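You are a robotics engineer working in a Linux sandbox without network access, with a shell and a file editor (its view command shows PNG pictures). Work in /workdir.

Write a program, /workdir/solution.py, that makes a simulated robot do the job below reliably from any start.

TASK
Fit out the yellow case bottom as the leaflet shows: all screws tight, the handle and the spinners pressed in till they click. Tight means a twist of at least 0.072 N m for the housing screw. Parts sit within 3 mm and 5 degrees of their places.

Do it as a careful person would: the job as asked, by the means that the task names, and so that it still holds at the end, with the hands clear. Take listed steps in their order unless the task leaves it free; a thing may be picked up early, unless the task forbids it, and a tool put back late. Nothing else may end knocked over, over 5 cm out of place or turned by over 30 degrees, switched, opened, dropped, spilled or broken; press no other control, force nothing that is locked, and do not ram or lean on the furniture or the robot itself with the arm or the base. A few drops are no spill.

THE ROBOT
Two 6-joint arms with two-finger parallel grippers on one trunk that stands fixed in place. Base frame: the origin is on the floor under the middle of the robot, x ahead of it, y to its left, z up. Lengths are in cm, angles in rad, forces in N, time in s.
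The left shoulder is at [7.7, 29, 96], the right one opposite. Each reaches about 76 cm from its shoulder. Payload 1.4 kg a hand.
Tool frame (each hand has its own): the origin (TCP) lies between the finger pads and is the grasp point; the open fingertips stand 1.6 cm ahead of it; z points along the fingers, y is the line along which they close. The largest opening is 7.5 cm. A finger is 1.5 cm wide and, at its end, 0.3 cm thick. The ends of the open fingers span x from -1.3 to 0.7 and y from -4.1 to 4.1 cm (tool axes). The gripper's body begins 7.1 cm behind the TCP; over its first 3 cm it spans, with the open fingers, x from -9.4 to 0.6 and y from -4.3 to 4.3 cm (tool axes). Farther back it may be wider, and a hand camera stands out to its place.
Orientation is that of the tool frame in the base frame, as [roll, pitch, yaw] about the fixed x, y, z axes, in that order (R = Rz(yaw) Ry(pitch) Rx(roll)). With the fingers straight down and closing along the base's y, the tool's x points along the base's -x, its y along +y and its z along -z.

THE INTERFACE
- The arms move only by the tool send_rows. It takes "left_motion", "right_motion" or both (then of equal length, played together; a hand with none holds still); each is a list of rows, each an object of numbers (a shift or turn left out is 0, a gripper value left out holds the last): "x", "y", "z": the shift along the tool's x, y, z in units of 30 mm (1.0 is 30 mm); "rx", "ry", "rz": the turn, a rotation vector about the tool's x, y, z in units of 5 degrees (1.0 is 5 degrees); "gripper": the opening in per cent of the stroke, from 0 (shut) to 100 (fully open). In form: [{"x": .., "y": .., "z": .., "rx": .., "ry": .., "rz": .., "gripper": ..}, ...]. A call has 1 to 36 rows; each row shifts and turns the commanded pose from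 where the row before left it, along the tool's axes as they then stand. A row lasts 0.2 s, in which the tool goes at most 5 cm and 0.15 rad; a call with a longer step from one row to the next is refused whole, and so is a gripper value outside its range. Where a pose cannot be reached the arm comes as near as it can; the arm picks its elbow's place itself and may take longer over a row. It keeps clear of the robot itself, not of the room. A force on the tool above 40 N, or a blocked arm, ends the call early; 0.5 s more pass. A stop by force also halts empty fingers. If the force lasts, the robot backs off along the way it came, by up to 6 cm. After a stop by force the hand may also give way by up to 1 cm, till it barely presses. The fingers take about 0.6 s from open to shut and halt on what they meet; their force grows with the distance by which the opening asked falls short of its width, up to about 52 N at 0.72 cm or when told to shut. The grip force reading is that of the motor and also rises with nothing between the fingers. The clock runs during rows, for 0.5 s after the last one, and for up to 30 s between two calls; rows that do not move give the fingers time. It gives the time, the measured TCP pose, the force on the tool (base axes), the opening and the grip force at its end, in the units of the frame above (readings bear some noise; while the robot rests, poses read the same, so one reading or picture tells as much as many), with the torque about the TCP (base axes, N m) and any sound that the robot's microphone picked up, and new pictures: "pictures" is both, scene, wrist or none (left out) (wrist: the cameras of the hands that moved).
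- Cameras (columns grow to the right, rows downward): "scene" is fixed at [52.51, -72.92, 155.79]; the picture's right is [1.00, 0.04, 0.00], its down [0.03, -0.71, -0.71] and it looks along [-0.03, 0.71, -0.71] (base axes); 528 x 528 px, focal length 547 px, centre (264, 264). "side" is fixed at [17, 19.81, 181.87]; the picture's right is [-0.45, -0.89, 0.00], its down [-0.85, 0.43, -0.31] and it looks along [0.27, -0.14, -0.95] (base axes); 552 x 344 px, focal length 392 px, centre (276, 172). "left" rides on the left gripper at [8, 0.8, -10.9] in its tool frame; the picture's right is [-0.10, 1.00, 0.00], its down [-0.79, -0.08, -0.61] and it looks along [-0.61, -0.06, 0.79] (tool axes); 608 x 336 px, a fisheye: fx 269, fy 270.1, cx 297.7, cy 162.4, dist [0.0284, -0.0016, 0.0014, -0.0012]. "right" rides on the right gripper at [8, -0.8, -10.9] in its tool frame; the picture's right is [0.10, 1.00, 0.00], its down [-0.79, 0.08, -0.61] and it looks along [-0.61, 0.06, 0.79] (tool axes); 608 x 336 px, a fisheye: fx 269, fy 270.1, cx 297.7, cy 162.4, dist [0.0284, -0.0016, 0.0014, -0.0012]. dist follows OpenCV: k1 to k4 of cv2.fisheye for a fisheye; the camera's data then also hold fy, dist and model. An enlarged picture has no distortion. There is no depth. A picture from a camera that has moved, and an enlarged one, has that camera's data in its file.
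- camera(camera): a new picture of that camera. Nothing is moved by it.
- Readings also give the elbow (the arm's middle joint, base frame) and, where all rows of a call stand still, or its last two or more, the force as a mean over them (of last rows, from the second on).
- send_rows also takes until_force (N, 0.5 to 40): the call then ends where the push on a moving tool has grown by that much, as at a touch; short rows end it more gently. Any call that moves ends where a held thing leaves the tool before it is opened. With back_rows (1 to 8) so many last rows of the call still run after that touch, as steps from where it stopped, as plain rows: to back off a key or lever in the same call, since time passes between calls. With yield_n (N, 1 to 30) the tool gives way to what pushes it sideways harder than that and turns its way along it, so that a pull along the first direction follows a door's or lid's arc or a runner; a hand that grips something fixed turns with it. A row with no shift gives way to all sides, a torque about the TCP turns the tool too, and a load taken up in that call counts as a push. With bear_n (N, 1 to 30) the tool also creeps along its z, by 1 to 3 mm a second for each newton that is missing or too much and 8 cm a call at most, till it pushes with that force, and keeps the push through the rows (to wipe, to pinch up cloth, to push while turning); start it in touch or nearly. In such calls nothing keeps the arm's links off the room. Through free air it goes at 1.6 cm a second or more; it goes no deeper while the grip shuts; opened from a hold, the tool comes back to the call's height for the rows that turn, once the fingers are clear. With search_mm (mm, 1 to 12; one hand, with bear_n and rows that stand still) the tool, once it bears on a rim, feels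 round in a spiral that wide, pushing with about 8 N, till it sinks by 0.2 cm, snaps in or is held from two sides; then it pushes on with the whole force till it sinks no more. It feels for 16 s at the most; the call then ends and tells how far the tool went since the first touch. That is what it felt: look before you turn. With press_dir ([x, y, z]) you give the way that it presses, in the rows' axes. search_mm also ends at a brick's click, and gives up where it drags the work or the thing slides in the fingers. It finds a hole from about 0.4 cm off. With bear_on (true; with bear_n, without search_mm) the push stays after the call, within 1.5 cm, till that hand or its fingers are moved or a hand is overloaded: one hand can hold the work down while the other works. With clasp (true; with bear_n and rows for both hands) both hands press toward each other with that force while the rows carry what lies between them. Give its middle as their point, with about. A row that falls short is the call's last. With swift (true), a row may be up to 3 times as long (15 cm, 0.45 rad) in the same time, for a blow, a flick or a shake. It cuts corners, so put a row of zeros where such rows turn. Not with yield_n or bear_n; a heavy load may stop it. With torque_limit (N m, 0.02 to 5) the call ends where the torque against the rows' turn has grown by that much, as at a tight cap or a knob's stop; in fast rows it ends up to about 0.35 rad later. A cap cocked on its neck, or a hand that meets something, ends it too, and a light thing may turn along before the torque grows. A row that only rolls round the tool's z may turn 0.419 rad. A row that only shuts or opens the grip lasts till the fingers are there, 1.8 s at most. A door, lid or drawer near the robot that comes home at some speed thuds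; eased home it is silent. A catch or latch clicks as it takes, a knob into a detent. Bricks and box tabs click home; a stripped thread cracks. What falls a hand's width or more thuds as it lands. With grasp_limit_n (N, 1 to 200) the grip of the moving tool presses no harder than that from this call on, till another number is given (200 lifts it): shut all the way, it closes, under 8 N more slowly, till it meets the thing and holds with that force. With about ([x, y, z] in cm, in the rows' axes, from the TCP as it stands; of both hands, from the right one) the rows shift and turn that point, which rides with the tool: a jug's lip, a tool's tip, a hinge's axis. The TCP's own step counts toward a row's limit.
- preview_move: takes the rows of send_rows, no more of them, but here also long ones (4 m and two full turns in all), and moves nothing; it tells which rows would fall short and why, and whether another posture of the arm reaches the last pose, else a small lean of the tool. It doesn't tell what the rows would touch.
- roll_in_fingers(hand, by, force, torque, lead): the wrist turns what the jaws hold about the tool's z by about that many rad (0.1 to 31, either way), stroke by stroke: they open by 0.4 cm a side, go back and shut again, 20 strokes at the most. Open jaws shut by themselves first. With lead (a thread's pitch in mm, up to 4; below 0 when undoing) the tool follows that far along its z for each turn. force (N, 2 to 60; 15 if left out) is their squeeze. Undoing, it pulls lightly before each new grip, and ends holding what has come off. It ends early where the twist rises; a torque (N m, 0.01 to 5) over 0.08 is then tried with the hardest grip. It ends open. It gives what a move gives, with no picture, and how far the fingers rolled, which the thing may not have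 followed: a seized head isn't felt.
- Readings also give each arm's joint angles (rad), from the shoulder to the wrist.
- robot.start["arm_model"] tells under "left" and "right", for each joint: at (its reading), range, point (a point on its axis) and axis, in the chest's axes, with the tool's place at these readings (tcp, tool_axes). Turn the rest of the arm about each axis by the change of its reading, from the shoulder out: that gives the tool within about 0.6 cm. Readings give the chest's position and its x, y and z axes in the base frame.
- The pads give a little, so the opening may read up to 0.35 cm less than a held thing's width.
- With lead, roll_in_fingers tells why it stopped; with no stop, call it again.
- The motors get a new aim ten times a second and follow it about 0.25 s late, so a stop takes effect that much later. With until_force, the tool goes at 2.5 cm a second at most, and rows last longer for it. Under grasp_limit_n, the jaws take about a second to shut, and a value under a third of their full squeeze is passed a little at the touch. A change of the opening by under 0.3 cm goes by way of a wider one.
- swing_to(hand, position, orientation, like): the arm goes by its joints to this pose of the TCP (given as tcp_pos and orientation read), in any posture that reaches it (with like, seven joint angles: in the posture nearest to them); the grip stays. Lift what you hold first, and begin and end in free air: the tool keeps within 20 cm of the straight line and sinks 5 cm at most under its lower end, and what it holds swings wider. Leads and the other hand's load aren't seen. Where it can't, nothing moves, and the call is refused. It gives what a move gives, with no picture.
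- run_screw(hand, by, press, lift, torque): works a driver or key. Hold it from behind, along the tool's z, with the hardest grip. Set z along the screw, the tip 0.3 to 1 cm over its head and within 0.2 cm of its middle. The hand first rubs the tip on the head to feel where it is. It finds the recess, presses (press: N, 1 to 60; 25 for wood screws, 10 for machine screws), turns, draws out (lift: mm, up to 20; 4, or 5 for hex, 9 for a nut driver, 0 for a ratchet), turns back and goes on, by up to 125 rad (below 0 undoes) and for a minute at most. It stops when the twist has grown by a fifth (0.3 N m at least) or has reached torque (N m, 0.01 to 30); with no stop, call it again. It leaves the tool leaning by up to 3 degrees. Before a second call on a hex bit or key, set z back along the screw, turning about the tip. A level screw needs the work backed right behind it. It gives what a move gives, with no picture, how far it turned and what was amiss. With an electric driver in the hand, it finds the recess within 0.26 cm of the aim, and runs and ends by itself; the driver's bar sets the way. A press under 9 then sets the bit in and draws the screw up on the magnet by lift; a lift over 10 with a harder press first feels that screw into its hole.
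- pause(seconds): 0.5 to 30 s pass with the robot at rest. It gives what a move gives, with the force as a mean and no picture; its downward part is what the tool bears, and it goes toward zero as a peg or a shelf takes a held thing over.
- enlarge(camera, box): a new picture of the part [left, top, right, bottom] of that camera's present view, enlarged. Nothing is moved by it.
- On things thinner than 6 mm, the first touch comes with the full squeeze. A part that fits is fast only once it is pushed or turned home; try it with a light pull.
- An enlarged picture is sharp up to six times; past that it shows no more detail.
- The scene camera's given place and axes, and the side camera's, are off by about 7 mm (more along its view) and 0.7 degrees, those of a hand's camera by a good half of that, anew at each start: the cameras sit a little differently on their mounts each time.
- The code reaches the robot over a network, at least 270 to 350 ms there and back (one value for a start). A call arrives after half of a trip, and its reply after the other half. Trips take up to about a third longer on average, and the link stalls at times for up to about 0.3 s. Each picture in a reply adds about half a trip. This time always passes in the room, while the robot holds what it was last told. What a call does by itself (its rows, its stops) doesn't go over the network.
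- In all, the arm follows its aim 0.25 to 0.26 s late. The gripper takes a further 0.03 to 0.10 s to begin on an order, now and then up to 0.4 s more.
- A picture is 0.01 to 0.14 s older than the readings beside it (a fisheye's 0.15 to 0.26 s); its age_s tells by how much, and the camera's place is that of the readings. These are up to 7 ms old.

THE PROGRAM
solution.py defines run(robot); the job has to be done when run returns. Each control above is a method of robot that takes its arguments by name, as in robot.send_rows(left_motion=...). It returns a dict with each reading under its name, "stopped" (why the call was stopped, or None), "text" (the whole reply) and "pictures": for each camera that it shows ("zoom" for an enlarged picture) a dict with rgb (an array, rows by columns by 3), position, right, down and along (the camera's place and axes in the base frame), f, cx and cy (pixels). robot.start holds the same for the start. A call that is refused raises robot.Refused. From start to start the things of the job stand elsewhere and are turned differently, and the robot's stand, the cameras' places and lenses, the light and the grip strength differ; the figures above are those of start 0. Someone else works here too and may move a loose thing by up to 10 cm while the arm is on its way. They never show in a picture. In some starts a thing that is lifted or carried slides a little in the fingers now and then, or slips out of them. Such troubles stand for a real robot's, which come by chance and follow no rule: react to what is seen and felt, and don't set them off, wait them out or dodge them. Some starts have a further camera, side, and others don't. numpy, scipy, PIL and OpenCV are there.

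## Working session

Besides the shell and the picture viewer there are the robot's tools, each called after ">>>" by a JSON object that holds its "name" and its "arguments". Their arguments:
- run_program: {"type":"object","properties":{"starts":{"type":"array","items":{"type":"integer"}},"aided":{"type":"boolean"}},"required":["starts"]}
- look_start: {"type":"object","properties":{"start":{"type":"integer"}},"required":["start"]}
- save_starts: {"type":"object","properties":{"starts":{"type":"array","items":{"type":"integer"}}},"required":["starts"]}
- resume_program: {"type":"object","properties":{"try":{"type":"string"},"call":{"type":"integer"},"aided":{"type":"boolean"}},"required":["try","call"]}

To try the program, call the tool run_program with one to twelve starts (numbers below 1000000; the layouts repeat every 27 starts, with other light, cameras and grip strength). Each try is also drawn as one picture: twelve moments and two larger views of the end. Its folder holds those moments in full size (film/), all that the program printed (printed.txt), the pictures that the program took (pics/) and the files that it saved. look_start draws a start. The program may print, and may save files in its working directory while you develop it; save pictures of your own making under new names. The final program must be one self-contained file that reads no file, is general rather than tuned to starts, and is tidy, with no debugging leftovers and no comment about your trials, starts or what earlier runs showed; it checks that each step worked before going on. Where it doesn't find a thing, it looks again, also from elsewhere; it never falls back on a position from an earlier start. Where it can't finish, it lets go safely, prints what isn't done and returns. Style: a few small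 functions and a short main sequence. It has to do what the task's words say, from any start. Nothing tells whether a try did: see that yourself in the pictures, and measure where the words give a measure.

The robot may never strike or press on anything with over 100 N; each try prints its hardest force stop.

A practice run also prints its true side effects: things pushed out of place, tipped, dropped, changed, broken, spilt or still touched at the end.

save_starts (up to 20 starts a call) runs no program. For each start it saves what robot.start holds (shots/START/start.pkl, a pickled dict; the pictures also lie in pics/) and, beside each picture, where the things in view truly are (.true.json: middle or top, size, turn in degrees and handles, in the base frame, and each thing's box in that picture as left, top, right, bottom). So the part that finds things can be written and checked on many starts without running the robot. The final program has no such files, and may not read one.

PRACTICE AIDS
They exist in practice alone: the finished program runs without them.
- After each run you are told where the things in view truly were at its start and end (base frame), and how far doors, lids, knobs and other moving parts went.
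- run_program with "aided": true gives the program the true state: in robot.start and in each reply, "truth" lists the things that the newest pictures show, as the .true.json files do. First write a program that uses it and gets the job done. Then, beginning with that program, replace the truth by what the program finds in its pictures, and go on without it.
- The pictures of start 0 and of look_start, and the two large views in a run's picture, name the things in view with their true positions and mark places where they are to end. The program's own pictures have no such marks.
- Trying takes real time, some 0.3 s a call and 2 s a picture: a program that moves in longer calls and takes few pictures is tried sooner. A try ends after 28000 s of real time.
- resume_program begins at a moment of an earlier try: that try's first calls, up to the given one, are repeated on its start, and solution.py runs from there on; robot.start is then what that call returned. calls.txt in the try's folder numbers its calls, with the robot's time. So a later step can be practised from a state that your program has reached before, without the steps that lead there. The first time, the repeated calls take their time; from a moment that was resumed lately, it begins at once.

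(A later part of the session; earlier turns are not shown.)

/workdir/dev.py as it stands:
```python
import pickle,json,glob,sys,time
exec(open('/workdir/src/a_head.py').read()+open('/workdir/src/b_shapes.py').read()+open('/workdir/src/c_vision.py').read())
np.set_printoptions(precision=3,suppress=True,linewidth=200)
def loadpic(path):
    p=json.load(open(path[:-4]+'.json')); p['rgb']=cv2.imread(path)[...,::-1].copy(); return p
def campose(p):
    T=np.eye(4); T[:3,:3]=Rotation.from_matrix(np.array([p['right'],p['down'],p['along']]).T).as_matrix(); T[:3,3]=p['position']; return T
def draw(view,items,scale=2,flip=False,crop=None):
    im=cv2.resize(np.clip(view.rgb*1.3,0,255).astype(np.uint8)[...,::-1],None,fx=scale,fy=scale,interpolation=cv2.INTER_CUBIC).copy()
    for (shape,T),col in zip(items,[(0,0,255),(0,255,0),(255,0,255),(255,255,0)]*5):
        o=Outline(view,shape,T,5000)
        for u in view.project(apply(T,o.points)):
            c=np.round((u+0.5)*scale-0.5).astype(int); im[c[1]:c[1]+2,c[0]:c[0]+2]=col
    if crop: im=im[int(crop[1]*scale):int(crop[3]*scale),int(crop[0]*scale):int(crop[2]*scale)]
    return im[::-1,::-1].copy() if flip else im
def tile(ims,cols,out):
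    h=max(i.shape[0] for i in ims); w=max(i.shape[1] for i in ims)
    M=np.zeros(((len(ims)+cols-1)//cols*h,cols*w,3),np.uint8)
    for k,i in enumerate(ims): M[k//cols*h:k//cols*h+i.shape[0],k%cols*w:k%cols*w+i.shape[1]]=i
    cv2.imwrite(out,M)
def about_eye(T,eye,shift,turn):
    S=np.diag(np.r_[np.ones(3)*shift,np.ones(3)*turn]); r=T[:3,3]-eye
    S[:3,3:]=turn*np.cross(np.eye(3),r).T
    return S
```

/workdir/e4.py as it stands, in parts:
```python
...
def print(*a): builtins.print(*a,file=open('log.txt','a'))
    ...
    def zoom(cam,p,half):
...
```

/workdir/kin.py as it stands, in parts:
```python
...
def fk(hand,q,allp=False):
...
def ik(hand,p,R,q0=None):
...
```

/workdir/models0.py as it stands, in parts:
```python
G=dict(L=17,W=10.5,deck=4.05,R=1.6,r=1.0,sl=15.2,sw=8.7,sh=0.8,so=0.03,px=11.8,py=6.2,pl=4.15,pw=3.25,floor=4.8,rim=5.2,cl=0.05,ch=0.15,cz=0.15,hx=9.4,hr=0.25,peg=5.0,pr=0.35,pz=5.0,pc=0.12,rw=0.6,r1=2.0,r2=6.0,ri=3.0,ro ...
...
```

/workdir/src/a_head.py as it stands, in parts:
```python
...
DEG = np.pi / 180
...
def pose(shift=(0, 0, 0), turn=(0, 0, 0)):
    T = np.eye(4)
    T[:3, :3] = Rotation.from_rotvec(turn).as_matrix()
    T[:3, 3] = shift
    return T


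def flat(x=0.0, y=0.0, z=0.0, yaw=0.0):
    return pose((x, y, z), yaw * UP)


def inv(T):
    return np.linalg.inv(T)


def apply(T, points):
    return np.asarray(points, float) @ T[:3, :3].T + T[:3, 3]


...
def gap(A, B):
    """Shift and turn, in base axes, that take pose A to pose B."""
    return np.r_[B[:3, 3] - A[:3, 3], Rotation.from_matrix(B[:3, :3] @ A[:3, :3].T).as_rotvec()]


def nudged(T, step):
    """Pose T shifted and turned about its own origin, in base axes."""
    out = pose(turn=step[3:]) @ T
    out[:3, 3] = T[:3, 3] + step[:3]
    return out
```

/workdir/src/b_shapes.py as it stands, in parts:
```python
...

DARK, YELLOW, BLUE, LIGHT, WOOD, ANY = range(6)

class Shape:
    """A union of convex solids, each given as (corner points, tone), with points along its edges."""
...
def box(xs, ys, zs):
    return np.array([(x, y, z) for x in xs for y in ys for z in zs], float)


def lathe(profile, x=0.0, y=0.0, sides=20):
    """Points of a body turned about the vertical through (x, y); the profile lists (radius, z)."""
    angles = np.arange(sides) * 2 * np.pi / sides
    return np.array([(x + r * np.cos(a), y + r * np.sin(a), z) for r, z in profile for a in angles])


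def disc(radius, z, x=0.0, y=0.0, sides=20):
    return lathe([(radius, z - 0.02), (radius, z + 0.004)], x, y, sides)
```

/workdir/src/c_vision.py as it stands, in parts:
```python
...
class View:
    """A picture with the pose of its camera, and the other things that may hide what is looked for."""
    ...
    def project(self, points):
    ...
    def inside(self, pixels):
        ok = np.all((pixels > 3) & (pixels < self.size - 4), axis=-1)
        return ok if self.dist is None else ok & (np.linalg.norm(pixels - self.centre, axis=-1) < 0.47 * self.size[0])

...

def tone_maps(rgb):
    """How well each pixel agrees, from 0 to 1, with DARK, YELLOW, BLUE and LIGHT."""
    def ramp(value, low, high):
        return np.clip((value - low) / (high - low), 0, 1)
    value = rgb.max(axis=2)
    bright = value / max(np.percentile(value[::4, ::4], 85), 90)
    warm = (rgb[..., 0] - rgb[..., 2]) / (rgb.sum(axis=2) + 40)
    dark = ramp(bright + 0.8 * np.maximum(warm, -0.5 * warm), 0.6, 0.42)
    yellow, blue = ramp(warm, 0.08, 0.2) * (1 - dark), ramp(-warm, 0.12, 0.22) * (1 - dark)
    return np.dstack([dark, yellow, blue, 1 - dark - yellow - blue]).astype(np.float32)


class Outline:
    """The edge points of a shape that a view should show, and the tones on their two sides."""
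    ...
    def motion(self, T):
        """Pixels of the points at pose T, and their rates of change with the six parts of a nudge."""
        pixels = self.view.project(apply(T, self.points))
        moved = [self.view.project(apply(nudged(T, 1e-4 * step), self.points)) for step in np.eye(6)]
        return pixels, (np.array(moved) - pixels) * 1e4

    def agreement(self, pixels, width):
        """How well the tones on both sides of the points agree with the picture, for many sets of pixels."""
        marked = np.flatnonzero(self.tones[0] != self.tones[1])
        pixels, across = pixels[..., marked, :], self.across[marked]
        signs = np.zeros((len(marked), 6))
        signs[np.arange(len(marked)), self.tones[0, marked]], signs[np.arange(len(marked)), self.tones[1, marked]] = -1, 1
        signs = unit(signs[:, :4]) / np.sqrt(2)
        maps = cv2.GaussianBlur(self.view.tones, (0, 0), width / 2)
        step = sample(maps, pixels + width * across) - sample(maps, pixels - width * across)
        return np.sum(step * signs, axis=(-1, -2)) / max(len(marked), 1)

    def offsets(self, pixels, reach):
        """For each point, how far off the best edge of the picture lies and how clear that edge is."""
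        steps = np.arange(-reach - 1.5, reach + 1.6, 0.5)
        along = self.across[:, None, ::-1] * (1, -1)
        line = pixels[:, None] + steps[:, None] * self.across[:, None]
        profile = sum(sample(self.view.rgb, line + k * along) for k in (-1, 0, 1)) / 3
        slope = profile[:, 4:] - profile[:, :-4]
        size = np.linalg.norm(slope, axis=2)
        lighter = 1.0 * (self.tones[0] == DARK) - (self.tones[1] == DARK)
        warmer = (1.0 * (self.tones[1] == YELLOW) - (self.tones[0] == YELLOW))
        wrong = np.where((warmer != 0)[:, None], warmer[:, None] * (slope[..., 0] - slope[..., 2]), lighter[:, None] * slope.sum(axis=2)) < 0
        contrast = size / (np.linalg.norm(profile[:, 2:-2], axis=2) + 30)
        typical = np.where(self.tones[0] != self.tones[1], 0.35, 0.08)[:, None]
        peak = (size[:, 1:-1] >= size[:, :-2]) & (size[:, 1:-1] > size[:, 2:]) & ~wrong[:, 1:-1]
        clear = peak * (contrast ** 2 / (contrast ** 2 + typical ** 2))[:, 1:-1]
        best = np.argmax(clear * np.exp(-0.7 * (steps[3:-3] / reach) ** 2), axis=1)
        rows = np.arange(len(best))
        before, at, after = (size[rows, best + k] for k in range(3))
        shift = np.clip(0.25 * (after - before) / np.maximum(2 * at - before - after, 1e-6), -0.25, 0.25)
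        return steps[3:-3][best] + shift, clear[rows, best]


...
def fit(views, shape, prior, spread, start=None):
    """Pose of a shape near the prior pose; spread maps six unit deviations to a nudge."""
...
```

View /tmp/a.png

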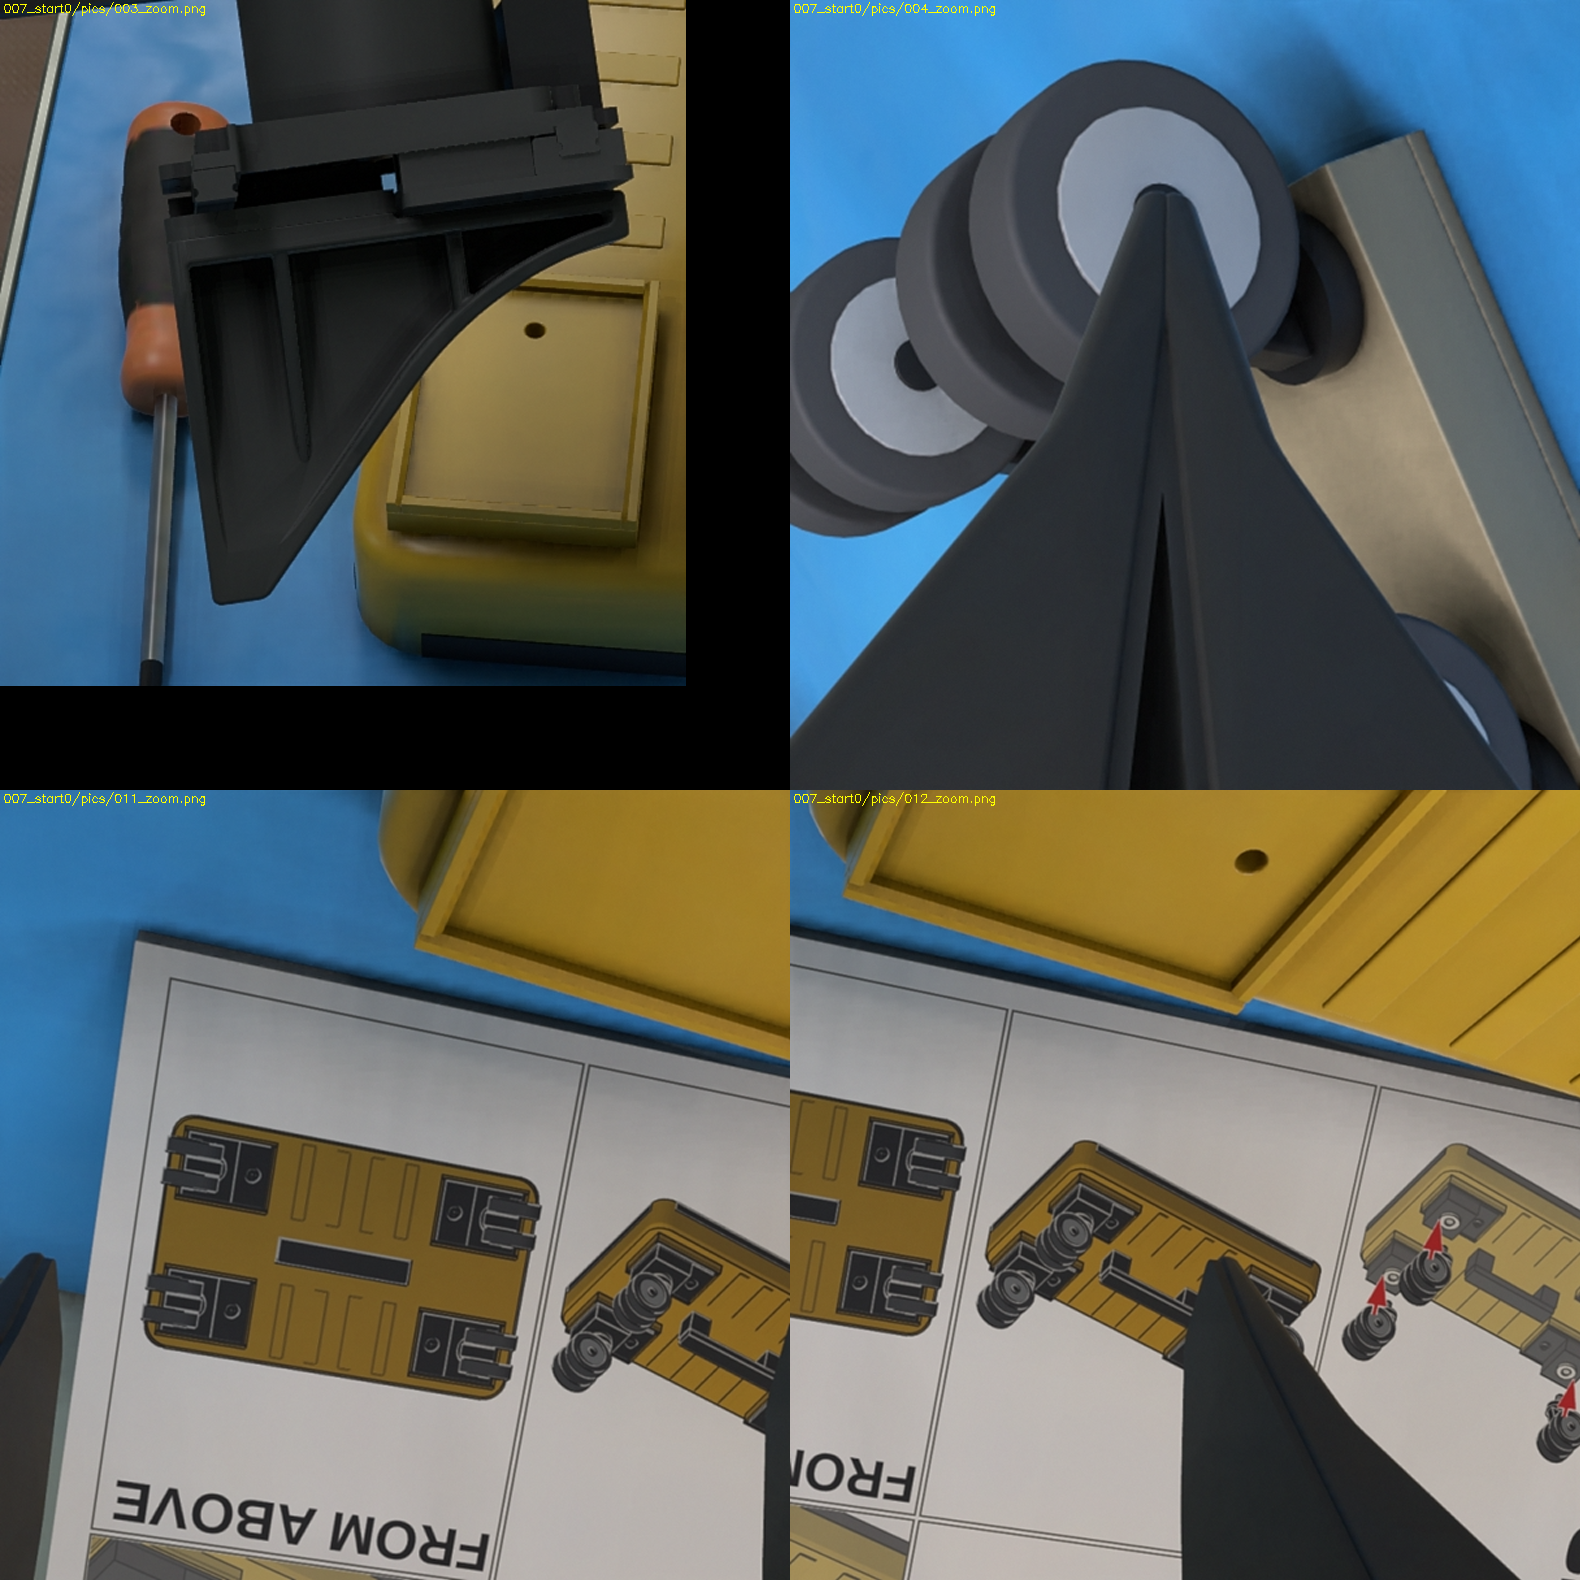

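```bash
cd /workdir
cat >> models0.py <<'EOF'
G.update(r=1.4,R=1.9,r1=1.9,r2=5.8,sh=0.9,rb=1.0)
def case_solids(g,ribs=True):
    a=np.linspace(0,np.pi/2,6)
    prof=[(g['R']-g['r']+g['r']*np.cos(v),g['deck']-g['r']+g['r']*np.sin(v)) for v in a]+[(g['R']-g['rb']+g['rb']*np.cos(v),g['rb']-g['rb']*np.sin(v)) for v in a[:4]]
    body=[(sx*(g['L']-g['R']+q*np.cos(u)),sy*(g['W']-g['R']+q*np.sin(u)),z) for sx in(-1,1) for sy in(-1,1) for u in a for q,z in prof]
    S=[(np.array(body),YELLOW),(box((-g['sl'],g['sl']),(-g['W']-g['so'],g['W']+g['so']),(g['s0'],g['sh'])),DARK),(box((-g['L']-g['so'],g['L']+g['so']),(-g['sw'],g['sw']),(g['s0'],g['sh'])),DARK)]
    for sx in(-1,1):
        S.append((lathe([(g['pr'],g['deck']),(g['pr'],g['pz']-g['pc']),(g['pr']-g['pc'],g['pz'])],sx*g['peg'],0,12),DARK))
        for sy in(-1,1):
            c=np.array([sx*g['px'],sy*g['py'],0])
            S.append((box((-g['pl'],g['pl']),(-g['pw'],g['pw']),(g['deck'],g['floor']))+c,YELLOW))
            S.append((disc(g['hr'],g['floor'],sx*g['hx'],sy*g['py'],12),DARK))
            for k in(-1,1):
                prof=lambda o,i:[(o,g['floor']),(o,g['rim']),(i+g['cl']+g['ch'],g['rim']),(i+g['cl'],g['rim']-g['cz']),(i+g['cl'],g['floor'])]
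                S.append((np.array([(k*u,e*g['pw'],z) for u,z in prof(g['pl'],3.7) for e in(-1,1)])+c,YELLOW))
                S.append((np.array([(e*g['pl'],k*u,z) for u,z in prof(g['pw'],2.8) for e in(-1,1)])+c,YELLOW))
    return S
G['s0']=0.2
F=dict(x0=0.6,t0=0.28,t1=0.85,z1=-0.9,t2=2.5,z2=-5.2,tip=1.6,rr=0.12)
def finger_solids(g,half=0):
    S=[]
    for k in(-1,1):
        tipx=lambda z:-0.6-0.83*(1.6-z)
        lv=[(g['tip'],g['t0'],g['rr']),(g['tip']-g['rr'],g['t0']+0.03,0),(g['z1'],g['t1'],0)]
        S.append((np.array([(x,k*(half+y),z) for z,t,r in lv for x in(g['x0']-r,tipx(z)+r) for y in(0,t)]),DARK))
        S.append((np.array([(x,k*(half+y),z) for z,t in[(g['z1'],g['t1']),(g['z2'],g['t2']),(-6.3,g['t2'])] for x in(g['x0'],tipx(z)) for y in(0,t)]),DARK))
    S.append((box((-9.4,0.6),(-4.3-half*.5,4.3+half*.5),(-12,-6.3)),DARK))
    return S
H=dict(fl=0.35,step=-0.7,bx=1.5,br=0.85,wx=-2.4,wr=0.5,hr=0.22,L=3.7,W=2.8,top=2.2)
def housing_solids(g):
    return [(box((-g['L'],g['step']),(-g['W'],g['W']),(0,g['fl'])),DARK),(box((g['step'],g['L']),(-g['W'],g['W']),(0,g['top'])),DARK),(disc(g['br'],g['top'],g['bx']),BLACK),(disc(g['wr'],g['fl'],g['wx'],0,16),LIGHT),(disc(g['hr'],g['fl']+.004,g['wx'],0,12),DARK)]
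HD=dict(L=6.2,W=1.2,top=3.3,bar=2.0,foot=3.9,r=0.3,fw=1.1,fo=6.1)
def handle_solids(g):
    r=g['r']; k=0.3*r
    bar=np.concatenate([box((-g['L']+a,g['L']-a),(-g['W']+b,g['W']-b),(g['bar']+c,g['top']-c)) for a,b,c in[(0,r,r),(r,0,r),(r,r,0),(k,k,r),(k,r,k),(r,k,k)]])
    return [(bar,DARK)]+[(box((s*g['foot'],s*g['fo']),(-g['fw'],g['fw']),(0,g['bar']+r)),DARK) for s in(-1,1)]
SC=dict(hr=0.45,hh=0.45,c=0.1,sr=0.2,l=1.15)
def screw_solids(g):  # origin under the head
    return [(lathe([(g['hr'],0),(g['hr'],g['hh']-g['c']),(g['hr']-g['c'],g['hh'])],sides=16),STEEL),(lathe([(g['sr'],0),(g['sr'],-g['l'])],sides=12),STEEL)]
BU=dict(R=1.28,h=0.4,r=0.8,l=1.2,b=0.5)
def bush_solids(g):
    return [(lathe([(g['R'],0),(g['R'],g['h'])],sides=24),LIGHT),(lathe([(g['r'],0),(g['r'],-g['l'])],sides=20),LIGHT),(disc(g['b'],g['h']),WOOD)]
SP=dict(R=2.5,tx=1.7,az=3.7,wo=2.1,wi=0.7,c=0.2,hub=1.65,ax=0.5,cr=1.3,ch=0.7,sr=0.45,l=1.85)
def spinner_solids(g):
    def wheel(prof): 
        p=lathe(prof,sides=24); return np.c_[p[:,0]+g['tx'],p[:,2],p[:,1]+g['az']]
    S=[(lathe([(g['cr'],0),(g['cr'],g['ch'])]),DARK),(lathe([(g['sr'],0),(g['sr'],-g['l'])],sides=12),STEEL)]
    for k in(-1,1):
        S.append((wheel([(g['R']-g['c'],k*g['wo']),(g['R'],k*(g['wo']-g['c'])),(g['R'],k*(g['wi']+g['c'])),(g['R']-g['c'],k*g['wi'])]),DARK))
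        S.append((wheel([(g['hub'],k*(g['wo']-.02)),(g['hub'],k*(g['wo']+.004))]),HUB))
        S.append((wheel([(g['ax'],k*(g['wo']-.02)),(g['ax'],k*(g['wo']+.008))]),DARK))
    return S
def moved(S,T): return [(apply(T,p),t) for p,t in S]
EOF
python3 - <<'EOF'
s=open('/workdir/src/b_shapes.py').read()
s=s.replace("DARK, YELLOW, BLUE, LIGHT, WOOD, ANY = range(6)","DARK, YELLOW, BLUE, LIGHT, WOOD, HUB, STEEL, BLACK, ANY = range(9)")
open('/workdir/src/b_shapes.py','w').write(s)
s=open('/workdir/src/c_vision.py').read()
a=s.index("        signs = np.zeros((len(marked), 6))"); b=s.index("        maps = cv2.Gauss")
s=s[:a]+"        signs = (LOOKS[self.tones[1, marked]] - LOOKS[self.tones[0, marked]]) / 2\n"+s[b:]
s=s.replace("def tone_maps(rgb):","""LOOKS = np.array([(1, 0, 0, 0), (0, 1, 0, 0), (0, 0, 1, 0), (0, 0, 0, 1), (0.2, 0.2, 0, 0.6), (0.3, 0, 0.1, 0.6),
                  (0.5, 0, 0, 0.5), (1, 0, 0, 0), (0.1, 0.1, 0.3, 0.5)])
LEVELS = np.array([1, 3, 3, 4, 3, 3, np.nan, 0, 3])


def tone_maps(rgb):""")
s=s.replace("lighter = 1.0 * (self.tones[0] == DARK) - (self.tones[1] == DARK)","lighter = np.nan_to_num(LEVELS[self.tones[1]] - LEVELS[self.tones[0]]) * (self.tones.min(axis=0) != BLUE)")
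open('/workdir/src/c_vision.py','w').write(s)
EOF
cat > geo.py <<'EOF'
from dev import *
exec(open('/workdir/models0.py').read())
from scipy.spatial import cKDTree
TABLE=(Shape([(box((30,110),(-70,120),(70,74)),BLUE)],50),np.eye(4))
def handpose(p,h):
    # nominal hand pose from the picture's camera
    return campose(p)@inv(MOUNT[h])
def mounts():
    M={}
    for h in('left','right'):
        st=pickle.load(open('/workdir/shots/0/start.pkl','rb'))
        T=np.eye(4); T[:3,:3]=Rotation.from_euler('xyz',st[h+'_orientation']).as_matrix(); T[:3,3]=st[h+'_tcp_pos']
        M[h]=inv(T)@campose(st['pictures'][h])
    return M
MOUNT=mounts()
def refine(build,g,free,obs,iters=4,reach=(4,3,2,2),prior=0.3):
    """obs: list of [view,T,prior,spread]"""
    g=dict(g); g0=dict(g)
    for it in range(iters):
        sh=Shape(build(g),0.2); alt=[]
        for k in free:
            s2=Shape(build({**g,k:g[k]+0.01}),0.05); alt.append((s2,cKDTree(np.r_[np.c_[s2.points,s2.tangents],np.c_[s2.points,-s2.tangents]])))
        tree=cKDTree(sh.points); n=len(free); Hs=np.eye(n)/prior**2; gs=Hs@np.array([g0[k]-g[k] for k in free]); ms=[]
        for ob in obs:
            v,T,pr,S=ob; T,m,_=fit([v],sh,pr,S,start=T); ob[1]=T; ms.append(m)
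            o=Outline(v,sh,T,2500); pix,rates=o.motion(T); r=reach[min(it,len(reach)-1)]; off,clear=o.offsets(pix,r)
            tan=sh.tangents[tree.query(o.points)[1]]; B=[]
            for s2,tr in alt:
                j=tr.query(np.c_[o.points,tan])[1]%len(s2.points); d=s2.points[j]-o.points; d-=np.sum(d*s2.tangents[j],1)[:,None]*s2.tangents[j]
                d[np.linalg.norm(d,axis=1)>0.03]=0
                B.append(np.sum((v.project(apply(T,o.points+d))-pix)*o.across,1)/0.01)
            B=np.array(B).T; A=np.sum(rates*o.across,2).T; w=clear/(1+(off/(0.7*r))**2)**2
            Haa=np.linalg.inv(S@S.T)+A.T@(w[:,None]*A); Hab=A.T@(w[:,None]*B); ga=np.linalg.inv(S@S.T)@gap(T,pr)+A.T@(w*off)
            Hs+=B.T@(w[:,None]*B)-Hab.T@np.linalg.solve(Haa,Hab); gs+=B.T@(w*off)-Hab.T@np.linalg.solve(Haa,ga)
        d=np.linalg.solve(Hs,gs)
        for k,x in zip(free,d): g[k]+=x
    print({k:round(float(g[k]),3) for k in free},'match',np.round(ms,2))
    return g
def getview(run,n,h=None,width=7.5,extra=()):
    p=loadpic(f'/workdir/runs/{run}/pics/{n}.png'); oth=[TABLE]+list(extra)
    if h: oth.append((Shape(finger_solids(F,width/2),50),handpose(p,h)))
    return View(p,campose(p),oth)
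EOF
cat > t5.py <<'EOF'
from geo import *
T0=flat(54.6,3.3,74,-92*DEG); C=Shape(case_solids(G)); obs=[]
L=[('005_start0',n+'_zoom',None) for n in ['003','004','005','006','007','010','011','012']]
fs=sorted(glob.glob('runs/005_start0/pics/*zoom.png'))[11:]
L+=[('005_start0',f.split('/')[-1][:-4],'left' if i<6 else 'right') for i,f in enumerate(fs)]+[('004_start0','071_zoom','left')]
for run,n,h in L:
    v=getview(run,n,h); S=about_eye(T0,v.eye,0.7,(3 if h else .7)*DEG); T,m,_=fit([v],C,T0,S); obs.append([v,T,T0,S])
g=refine(case_solids,G,[k for k in G if k not in('r1','r2','ri','ro','rh','rw','px','rim')],obs,6,(7,6,4,3,2,2))
C=Shape(case_solids(g))
tile([draw(obs[i][0],[(C,obs[i][1])],1.4) for i in (0,9,15,len(obs)-1)],2,'/tmp/a.png')
EOF
python3 t5.py
```

```text
{'L': 17.007, 'W': 10.523, 'deck': 4.02, 'R': 2.07, 'r': 0.714, 'sl': 15.021, 'sw': 8.508, 'sh': 1.086, 'so': 0.005, 'py': 6.202, 'pl': 4.156, 'pw': 3.258, 'floor': 4.797, 'cl': 0.089, 'ch': 0.125, 'cz': 0.278, 'hx': 9.401, 'hr': 0.276, 'peg': 4.999, 'pr': 0.394, 'pz': 4.891, 'pc': 0.103, 'rb': 0.017, 's0': 0.026} match [0.92 0.73 0.9  0.86 0.9  0.86 0.81 0.9  0.7  0.49 0.78 0.77 0.71 0.67 0.81 0.75 0.69 0.81 0.82 0.76 0.74]
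```

View /tmp/a.png

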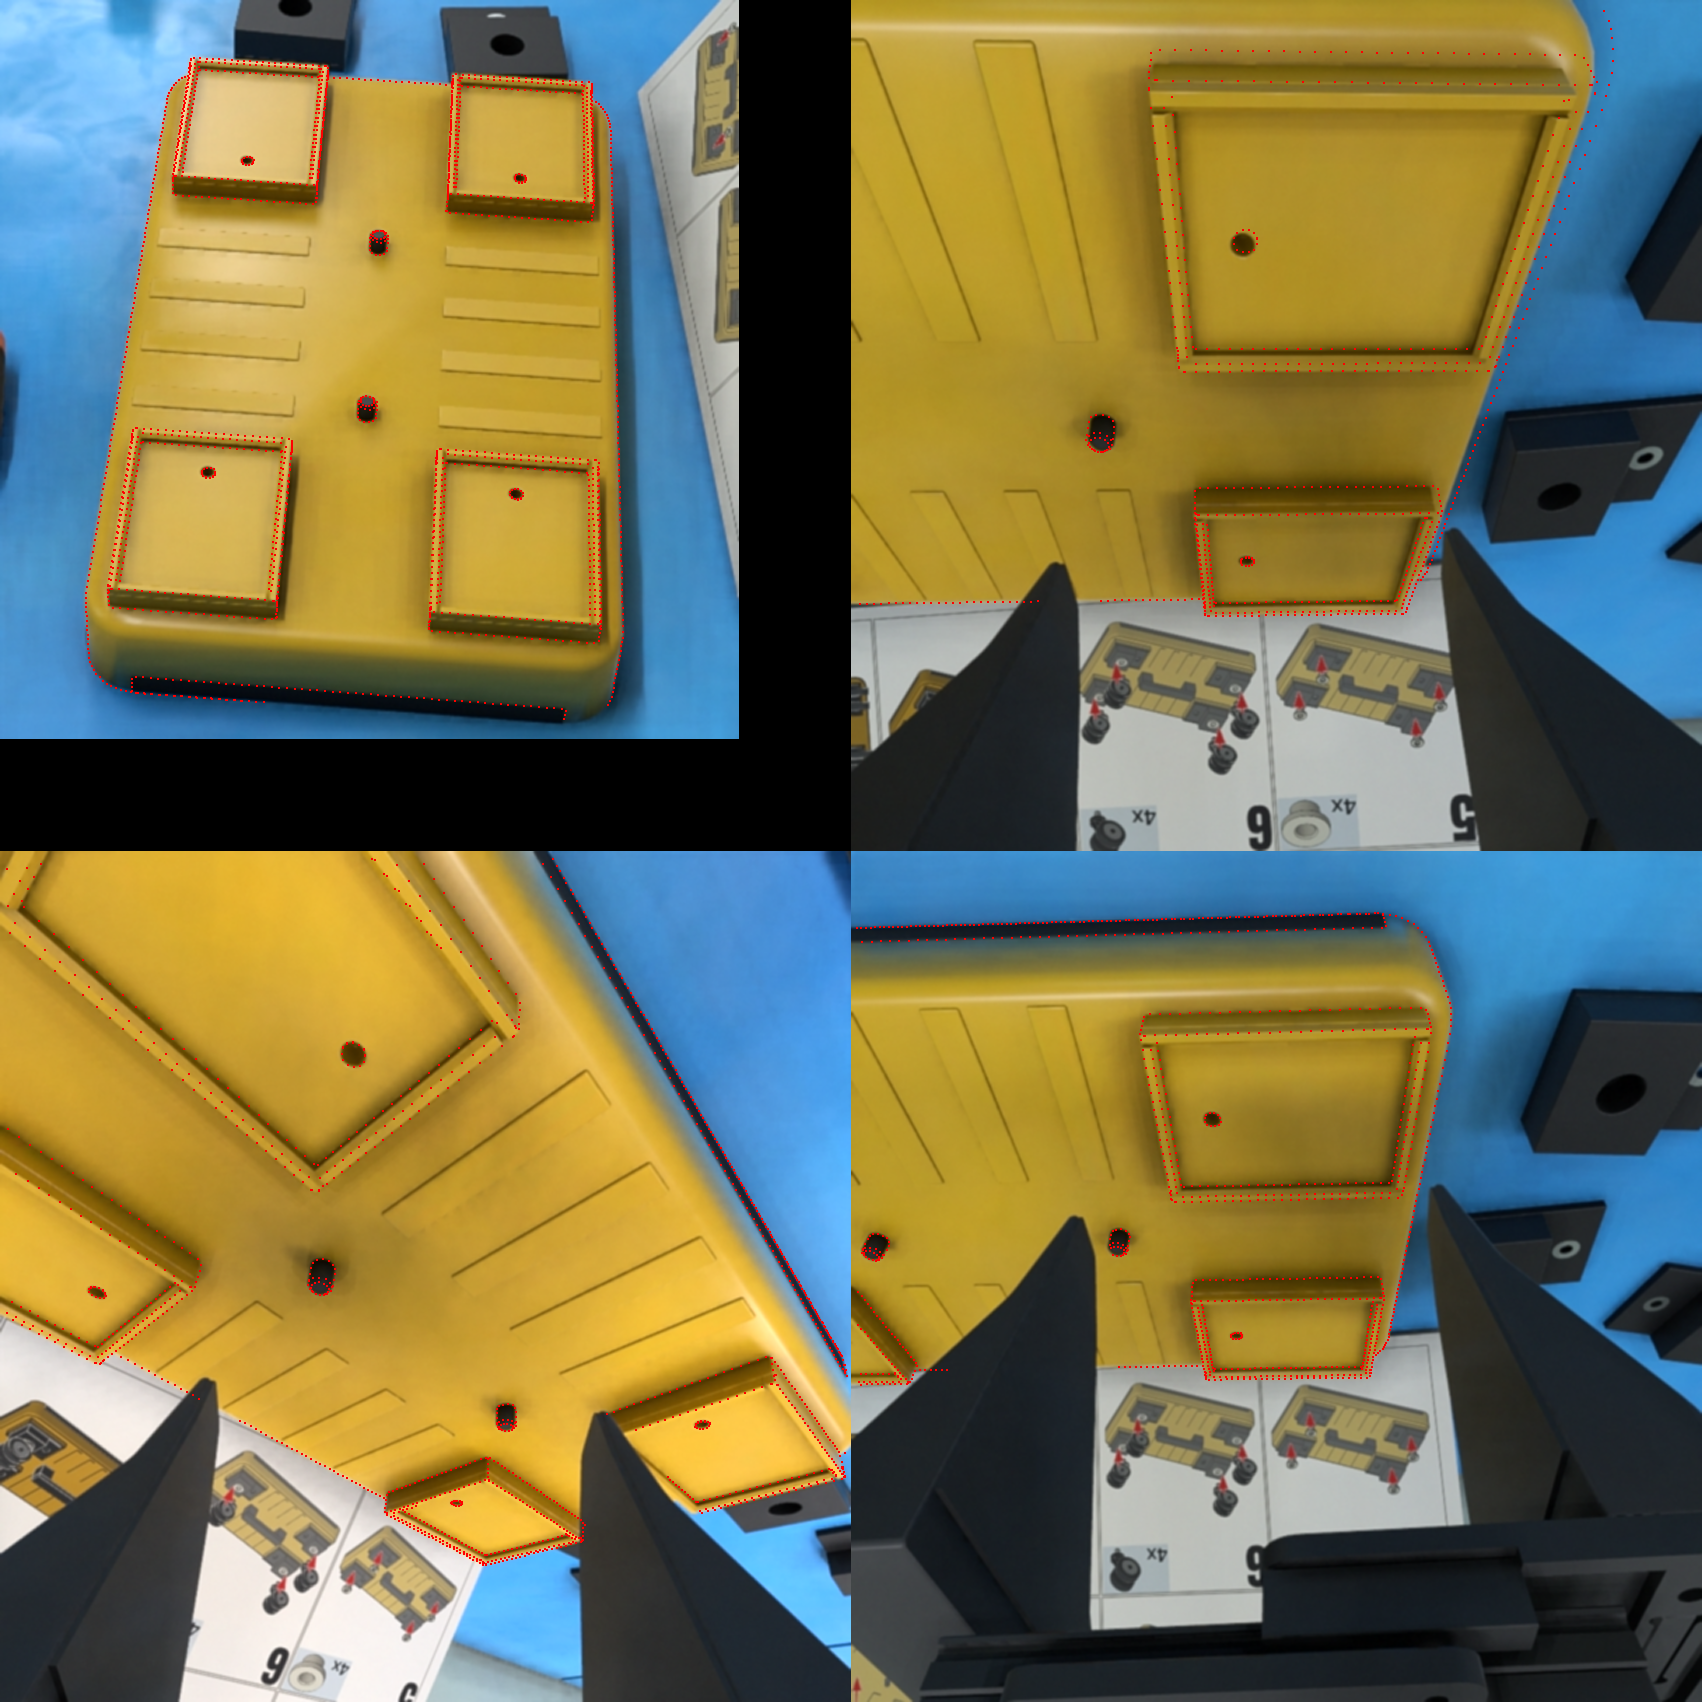

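```bash
cd /workdir; cat >> models0.py <<'EOF'
G.update(L=17,W=10.5,deck=4.0,R=2.0,r=0.7,sl=15.0,sw=8.5,sh=1.1,so=0.005,cl=0.06,ch=0.14,cz=0.2,hr=0.27,pr=0.4,pz=4.9,pc=0.1,rb=0.02,s0=0.0)
EOF
cat > t6.py <<'EOF'
from geo import *
import kin
T0=flat(54.6,3.3,74,-92*DEG); C=Shape(case_solids(G))
log=pickle.load(open('runs/005_start0/log.pkl','rb')); out=[]; rng=np.random.default_rng(1)
for name,k,r in log:
    if 'cmd' in r and r.get('pictures'):
        h=r['hand']; p=r['pictures'][h]
        v=View(p,campose(p),[TABLE,(Shape(finger_solids(F,3.75),50),handpose(p,h))]); S=about_eye(T0,v.eye,0.7,3*DEG)
        T,m,cov=fit([v],C,T0,S)
        for j in range(4):
            T2,m2,c2=fit([v],C,T0,S,start=nudged(T,S@rng.normal(size=6)*0.25))
            if m2>m: T,m,cov=T2,m2,c2
        true=T0@inv(T)@v.camera
        out.append((h,np.array(r[h+'_joint angles']),r['cmd'],v.camera,true,m,cov))
        e=gap(v.camera,true); print(h[0],round(m,2),e[:3].round(2),(e[3:]/DEG).round(2))
pickle.dump(out,open('cal0.pkl','wb'))
EOF
python3 t6.py | sed -n '1,10p;23,32p'
cat > t7.py <<'EOF'
from geo import *
import kin
out=pickle.load(open('cal0.pkl','rb')); ix=[0,1,3,4,5,6]
def FK(h,q):
    P,R=kin.fk(h,q); T=np.eye(4); T[:3,:3]=Rotation.from_matrix(R).as_matrix(); T[:3,3]=P; return T
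def torque(h,q):
    P,R,pts=kin.fk(h,q,True); hand=P+R@[-4.4,0,-13]
    masses=[((pts[1]+pts[3])/2,1.3,1),((pts[3]+pts[4])/2,1.0,3),(pts[4],0.4,4),(hand,1.2,6)]
    t=np.zeros(7); T0=FK(h,q)
    for j in ix:
        d=q.copy(); d[j]+=1e-4; ax=gap(T0,FK(h,d))[3:]/1e-4
        t[j]=sum(ax@np.cross((c-pts[j])/100,[0,0,-9.8*m]) for c,m,k in masses if k>=j)
    return t[ix]
for h in('left','right'):
    D=[o for o in out if o[0]==h and o[5]>0.6]; allD=[o for o in out if o[0]==h]
    Q=[kin.ik(h,(o[3]@inv(MOUNT[h]))[:3,3],(o[3]@inv(MOUNT[h]))[:3,:3],o[1])[0] for o in D]
    dirs=[]
    for o in D:
        i=[k for k,a in enumerate(allD) if a is o][0]; dirs.append(np.sign(o[1]-allD[i-1][1])[ix] if i else np.zeros(6))
    tq=[torque(h,q) for q in Q]
    for mode in('off','off+flex','off+flex+sign','off+flex+dir','off+flex+gain','all'):
        def res(x):
            r=[]
            for o,q,t,d in zip(D,Q,tq,dirs):
                qq=q.copy(); qq[ix]+=x[:6]+('flex' in mode or mode=='all')*x[6:12]*t+('sign' in mode or mode=='all')*x[12:18]*np.tanh(t/0.1)+('dir' in mode or mode=='all')*x[18:24]*d+('gain' in mode or mode=='all')*x[33:39]*q[ix]
                T=flat(x[24],x[25],0,0)@FK(h,qq)@MOUNT[h]@pose(x[27:30],x[30:33])
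                e=gap(T,o[4]); r.append(np.r_[e[:3]/0.1,e[3:]/DEG/0.3])
            return np.r_[np.ravel(r),x[:24]/0.05,x[24:27]/.1,x[27:30]/.3,x[30:33]/.006,x[33:]/.03]
        s=least_squares(res,np.zeros(39)); r=s.fun[:6*len(D)].reshape(-1,6)
        print(h,mode,len(D),'rms',(r.std(0)*[.1,.1,.1,.3,.3,.3]).round(2))
        if mode in('all','off+flex'): print('  off',s.x[:6]/DEG,'flex',s.x[6:12]/DEG,'sign',s.x[12:18]/DEG,'dir',s.x[18:24]/DEG,'mount',s.x[27:30],s.x[30:33]/DEG,'gain',s.x[33:])
EOF
python3 t7.py
```

```text
l 0.78 [ 0.14 -0.21 -0.31] [-0.48 -1.03  2.05]
l 0.81 [ 0.12 -0.2  -0.15] [-0.65 -0.92  1.56]
l 0.81 [-0.02 -0.34 -0.14] [ 0.35 -0.98  2.25]
l 0.8 [ 0.12 -0.2  -0.43] [ 0.14 -1.28  1.99]
l 0.78 [ 0.05 -0.24 -0.21] [-0.5  -1.11  1.65]
l 0.84 [-0.11 -0.55  0.03] [ 0.34 -0.71  1.83]
l 0.82 [ 0.14 -0.12 -0.25] [-0.44 -1.03  2.01]
l 0.8 [ 0.09 -0.21 -0.08] [-0.53 -0.77  2.1 ]
l 0.89 [ 0.17 -0.28 -0.39] [ 0.14 -1.13  2.1 ]
l 0.86 [ 0.07 -0.12 -0.37] [ 0.5  -1.25  1.66]
r 0.84 [-0.19  0.06 -0.02] [-0.86 -1.31  1.62]
r 0.84 [-0.    0.29 -0.01] [-0.83 -1.88  0.88]
r 0.73 [ 0.09  0.19 -0.15] [-0.98 -1.32  1.37]
r 0.89 [0.02 0.56 0.01] [-0.7  -1.45  1.62]
r 0.83 [-0.05  0.47 -0.14] [-0.95 -1.66  1.68]
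r 0.84 [-0.01  0.51  0.05] [-1.17 -1.6   1.41]
r 0.89 [ 0.13  0.59 -0.18] [-0.03 -1.26  1.76]
r 0.8 [-0.05  0.12 -0.43] [-0.6  -1.3   2.24]
r 0.79 [ 0.03  0.18 -0.13] [-1.03 -1.32  1.22]
r 0.9 [ 0.03  0.39 -0.13] [-1.   -1.21  1.89]
left off 22 rms [0.08 0.1  0.1  0.16 0.13 0.27]
left off+flex 22 rms [0.08 0.1  0.1  0.15 0.13 0.26]
  off [ 0.005 -0.699 -0.596 -1.371  0.708  1.681] flex [-0.     0.029  0.276  0.021  1.369 -0.032] sign [ 0. -0. -0.  0.  0.  0.] dir [ 0. -0. -0.  0. -0.  0.] mount [0.308 0.16  0.167] [-0.06   0.038 -0.109] gain [0. 0. 0. 0. 0. 0.]
left off+flex+sign 22 rms [0.07 0.1  0.1  0.15 0.15 0.26]
left off+flex+dir 22 rms [0.07 0.07 0.09 0.13 0.13 0.18]
left off+flex+gain 22 rms [0.06 0.09 0.09 0.15 0.12 0.23]
left all 22 rms [0.06 0.07 0.09 0.12 0.11 0.17]
  off [ 0.12  -0.364 -0.513 -0.988  0.221  1.764] flex [-0.     0.032  0.276 -0.587  0.072 -0.036] sign [ 0.    -0.364 -0.513  0.219 -0.113 -0.363] dir [-0.12  -0.08  -0.079  0.029 -0.121 -0.023] mount [0.33  0.163 0.122] [ 0.062  0.109 -0.065] gain [-0.003  0.003  0.003 -0.007  0.004 -0.006]
right off 22 rms [0.07 0.12 0.09 0.23 0.13 0.24]
right off+flex 22 rms [0.06 0.12 0.08 0.23 0.12 0.23]
  off [ 0.458 -1.029  0.987 -1.547  0.972 -1.471] flex [-0.     0.078 -0.033  0.135  0.572  0.01 ] sign [ 0.  0.  0. -0. -0. -0.] dir [ 0.  0.  0.  0.  0. -0.] mount [ 0.166  0.272 -0.038] [ 0.024  0.059 -0.043] gain [0. 0. 0. 0. 0. 0.]
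right off+flex+sign 22 rms [0.06 0.12 0.07 0.23 0.11 0.23]
right off+flex+dir 22 rms [0.05 0.09 0.07 0.19 0.13 0.13]
right off+flex+gain 22 rms [0.06 0.12 0.07 0.23 0.11 0.2 ]
right all 22 rms [0.05 0.08 0.06 0.19 0.1  0.15]
  off [ 0.339 -0.747  0.091 -1.968  0.637 -1.451] flex [ 0.     0.131 -0.024  0.136  0.072  0.012] sign [ 0.    -0.747  0.091  0.14  -0.138  0.123] dir [-0.203 -0.049 -0.011  0.026 -0.152 -0.076] mount [ 0.177  0.317 -0.075] [ 0.124  0.108 -0.009] gain [ 0.007  0.001  0.008  0.005  0.004 -0.001]
```

```bash
cd /workdir
cat > t8.py <<'EOF'
from geo import *
rng=np.random.default_rng(0)
def multi(v,C,T0,S,n=6):
    T,m,cov=fit([v],C,T0,S)
    for j in range(n):
        T2,m2,c2=fit([v],C,T0,S,start=nudged(T,S@rng.normal(size=6)*0.15))
        if m2>m: T,m=T2,m2
    return T
def collect(build,g,items,width=7.5):
    C=Shape(build(g)); obs=[]
    for run,n,h,T0 in items:
        v=getview(run,n,h,width); S=about_eye(T0,v.eye,0.5,(2 if h else .7)*DEG); obs.append([v,multi(v,C,T0,S),T0,S])
    return obs
def show(build,g,obs,idx):
    C=Shape(build(g)); ims=[]
    for i in idx:
        v,T=obs[i][:2]; u=v.project(apply(T,C.points)); u=u[v.inside(u)]; lo=np.maximum(u.min(0)-10,0); hi=u.max(0)+10
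        ims.append(draw(v,[(C,T)],min(560/(hi-lo).max(),3),False,[*lo,*hi]))
    return ims
if __name__=='__main__':
    R='007_start0'; A=flat(50.6,28.9,74,-95*DEG); B=flat(49.1,40.1,74,83*DEG); ims=[]
    obs=collect(housing_solids,H,[(R,'043_zoom','left',B),(R,'047_zoom','left',B),(R,'050_zoom','left',A),(R,'054_zoom','left',A),('004_start0','067_zoom','left',A),('004_start0','065_zoom','left',A),('001_start0','010_zoom',None,B),('005_start0','013_zoom',None,A)])
    g=refine(housing_solids,H,[k for k in H if k not in('L',)],obs,6,(8,6,4,3,2,2)); ims+=show(housing_solids,g,obs,[0,2,4])
    A=flat(41.6,36.8,74,-88*DEG)
    obs=collect(handle_solids,HD,[(R,'043_zoom','left',A),(R,'042_left','left',A),('004_start0','066_left','left',A),('001_start0','010_zoom',None,A),('005_start0','013_zoom',None,A),('006_start4','024_zoom','left',flat(41.5,27.,74,-90*DEG))][:5])
    g=refine(handle_solids,HD,[k for k in HD if k not in('L','top')],obs,6,(8,6,4,3,2,2)); ims+=show(handle_solids,g,obs,[0,2,3])
    tile(ims,3,'/tmp/a.png')
EOF
python3 t8.py
```

```text
{'fl': 0.469, 'step': -0.793, 'bx': 1.458, 'br': 0.835, 'wx': -2.402, 'wr': 0.659, 'hr': 0.318, 'W': 2.789, 'top': 2.143} match [0.85 0.98 0.97 0.93 1.   1.   0.96 0.9 ]
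{'W': 1.172, 'bar': 2.836, 'foot': 3.84, 'r': 0.032, 'fw': 1.201, 'fo': 6.175} match [0.7  0.9  0.92 0.88 0.89]
```

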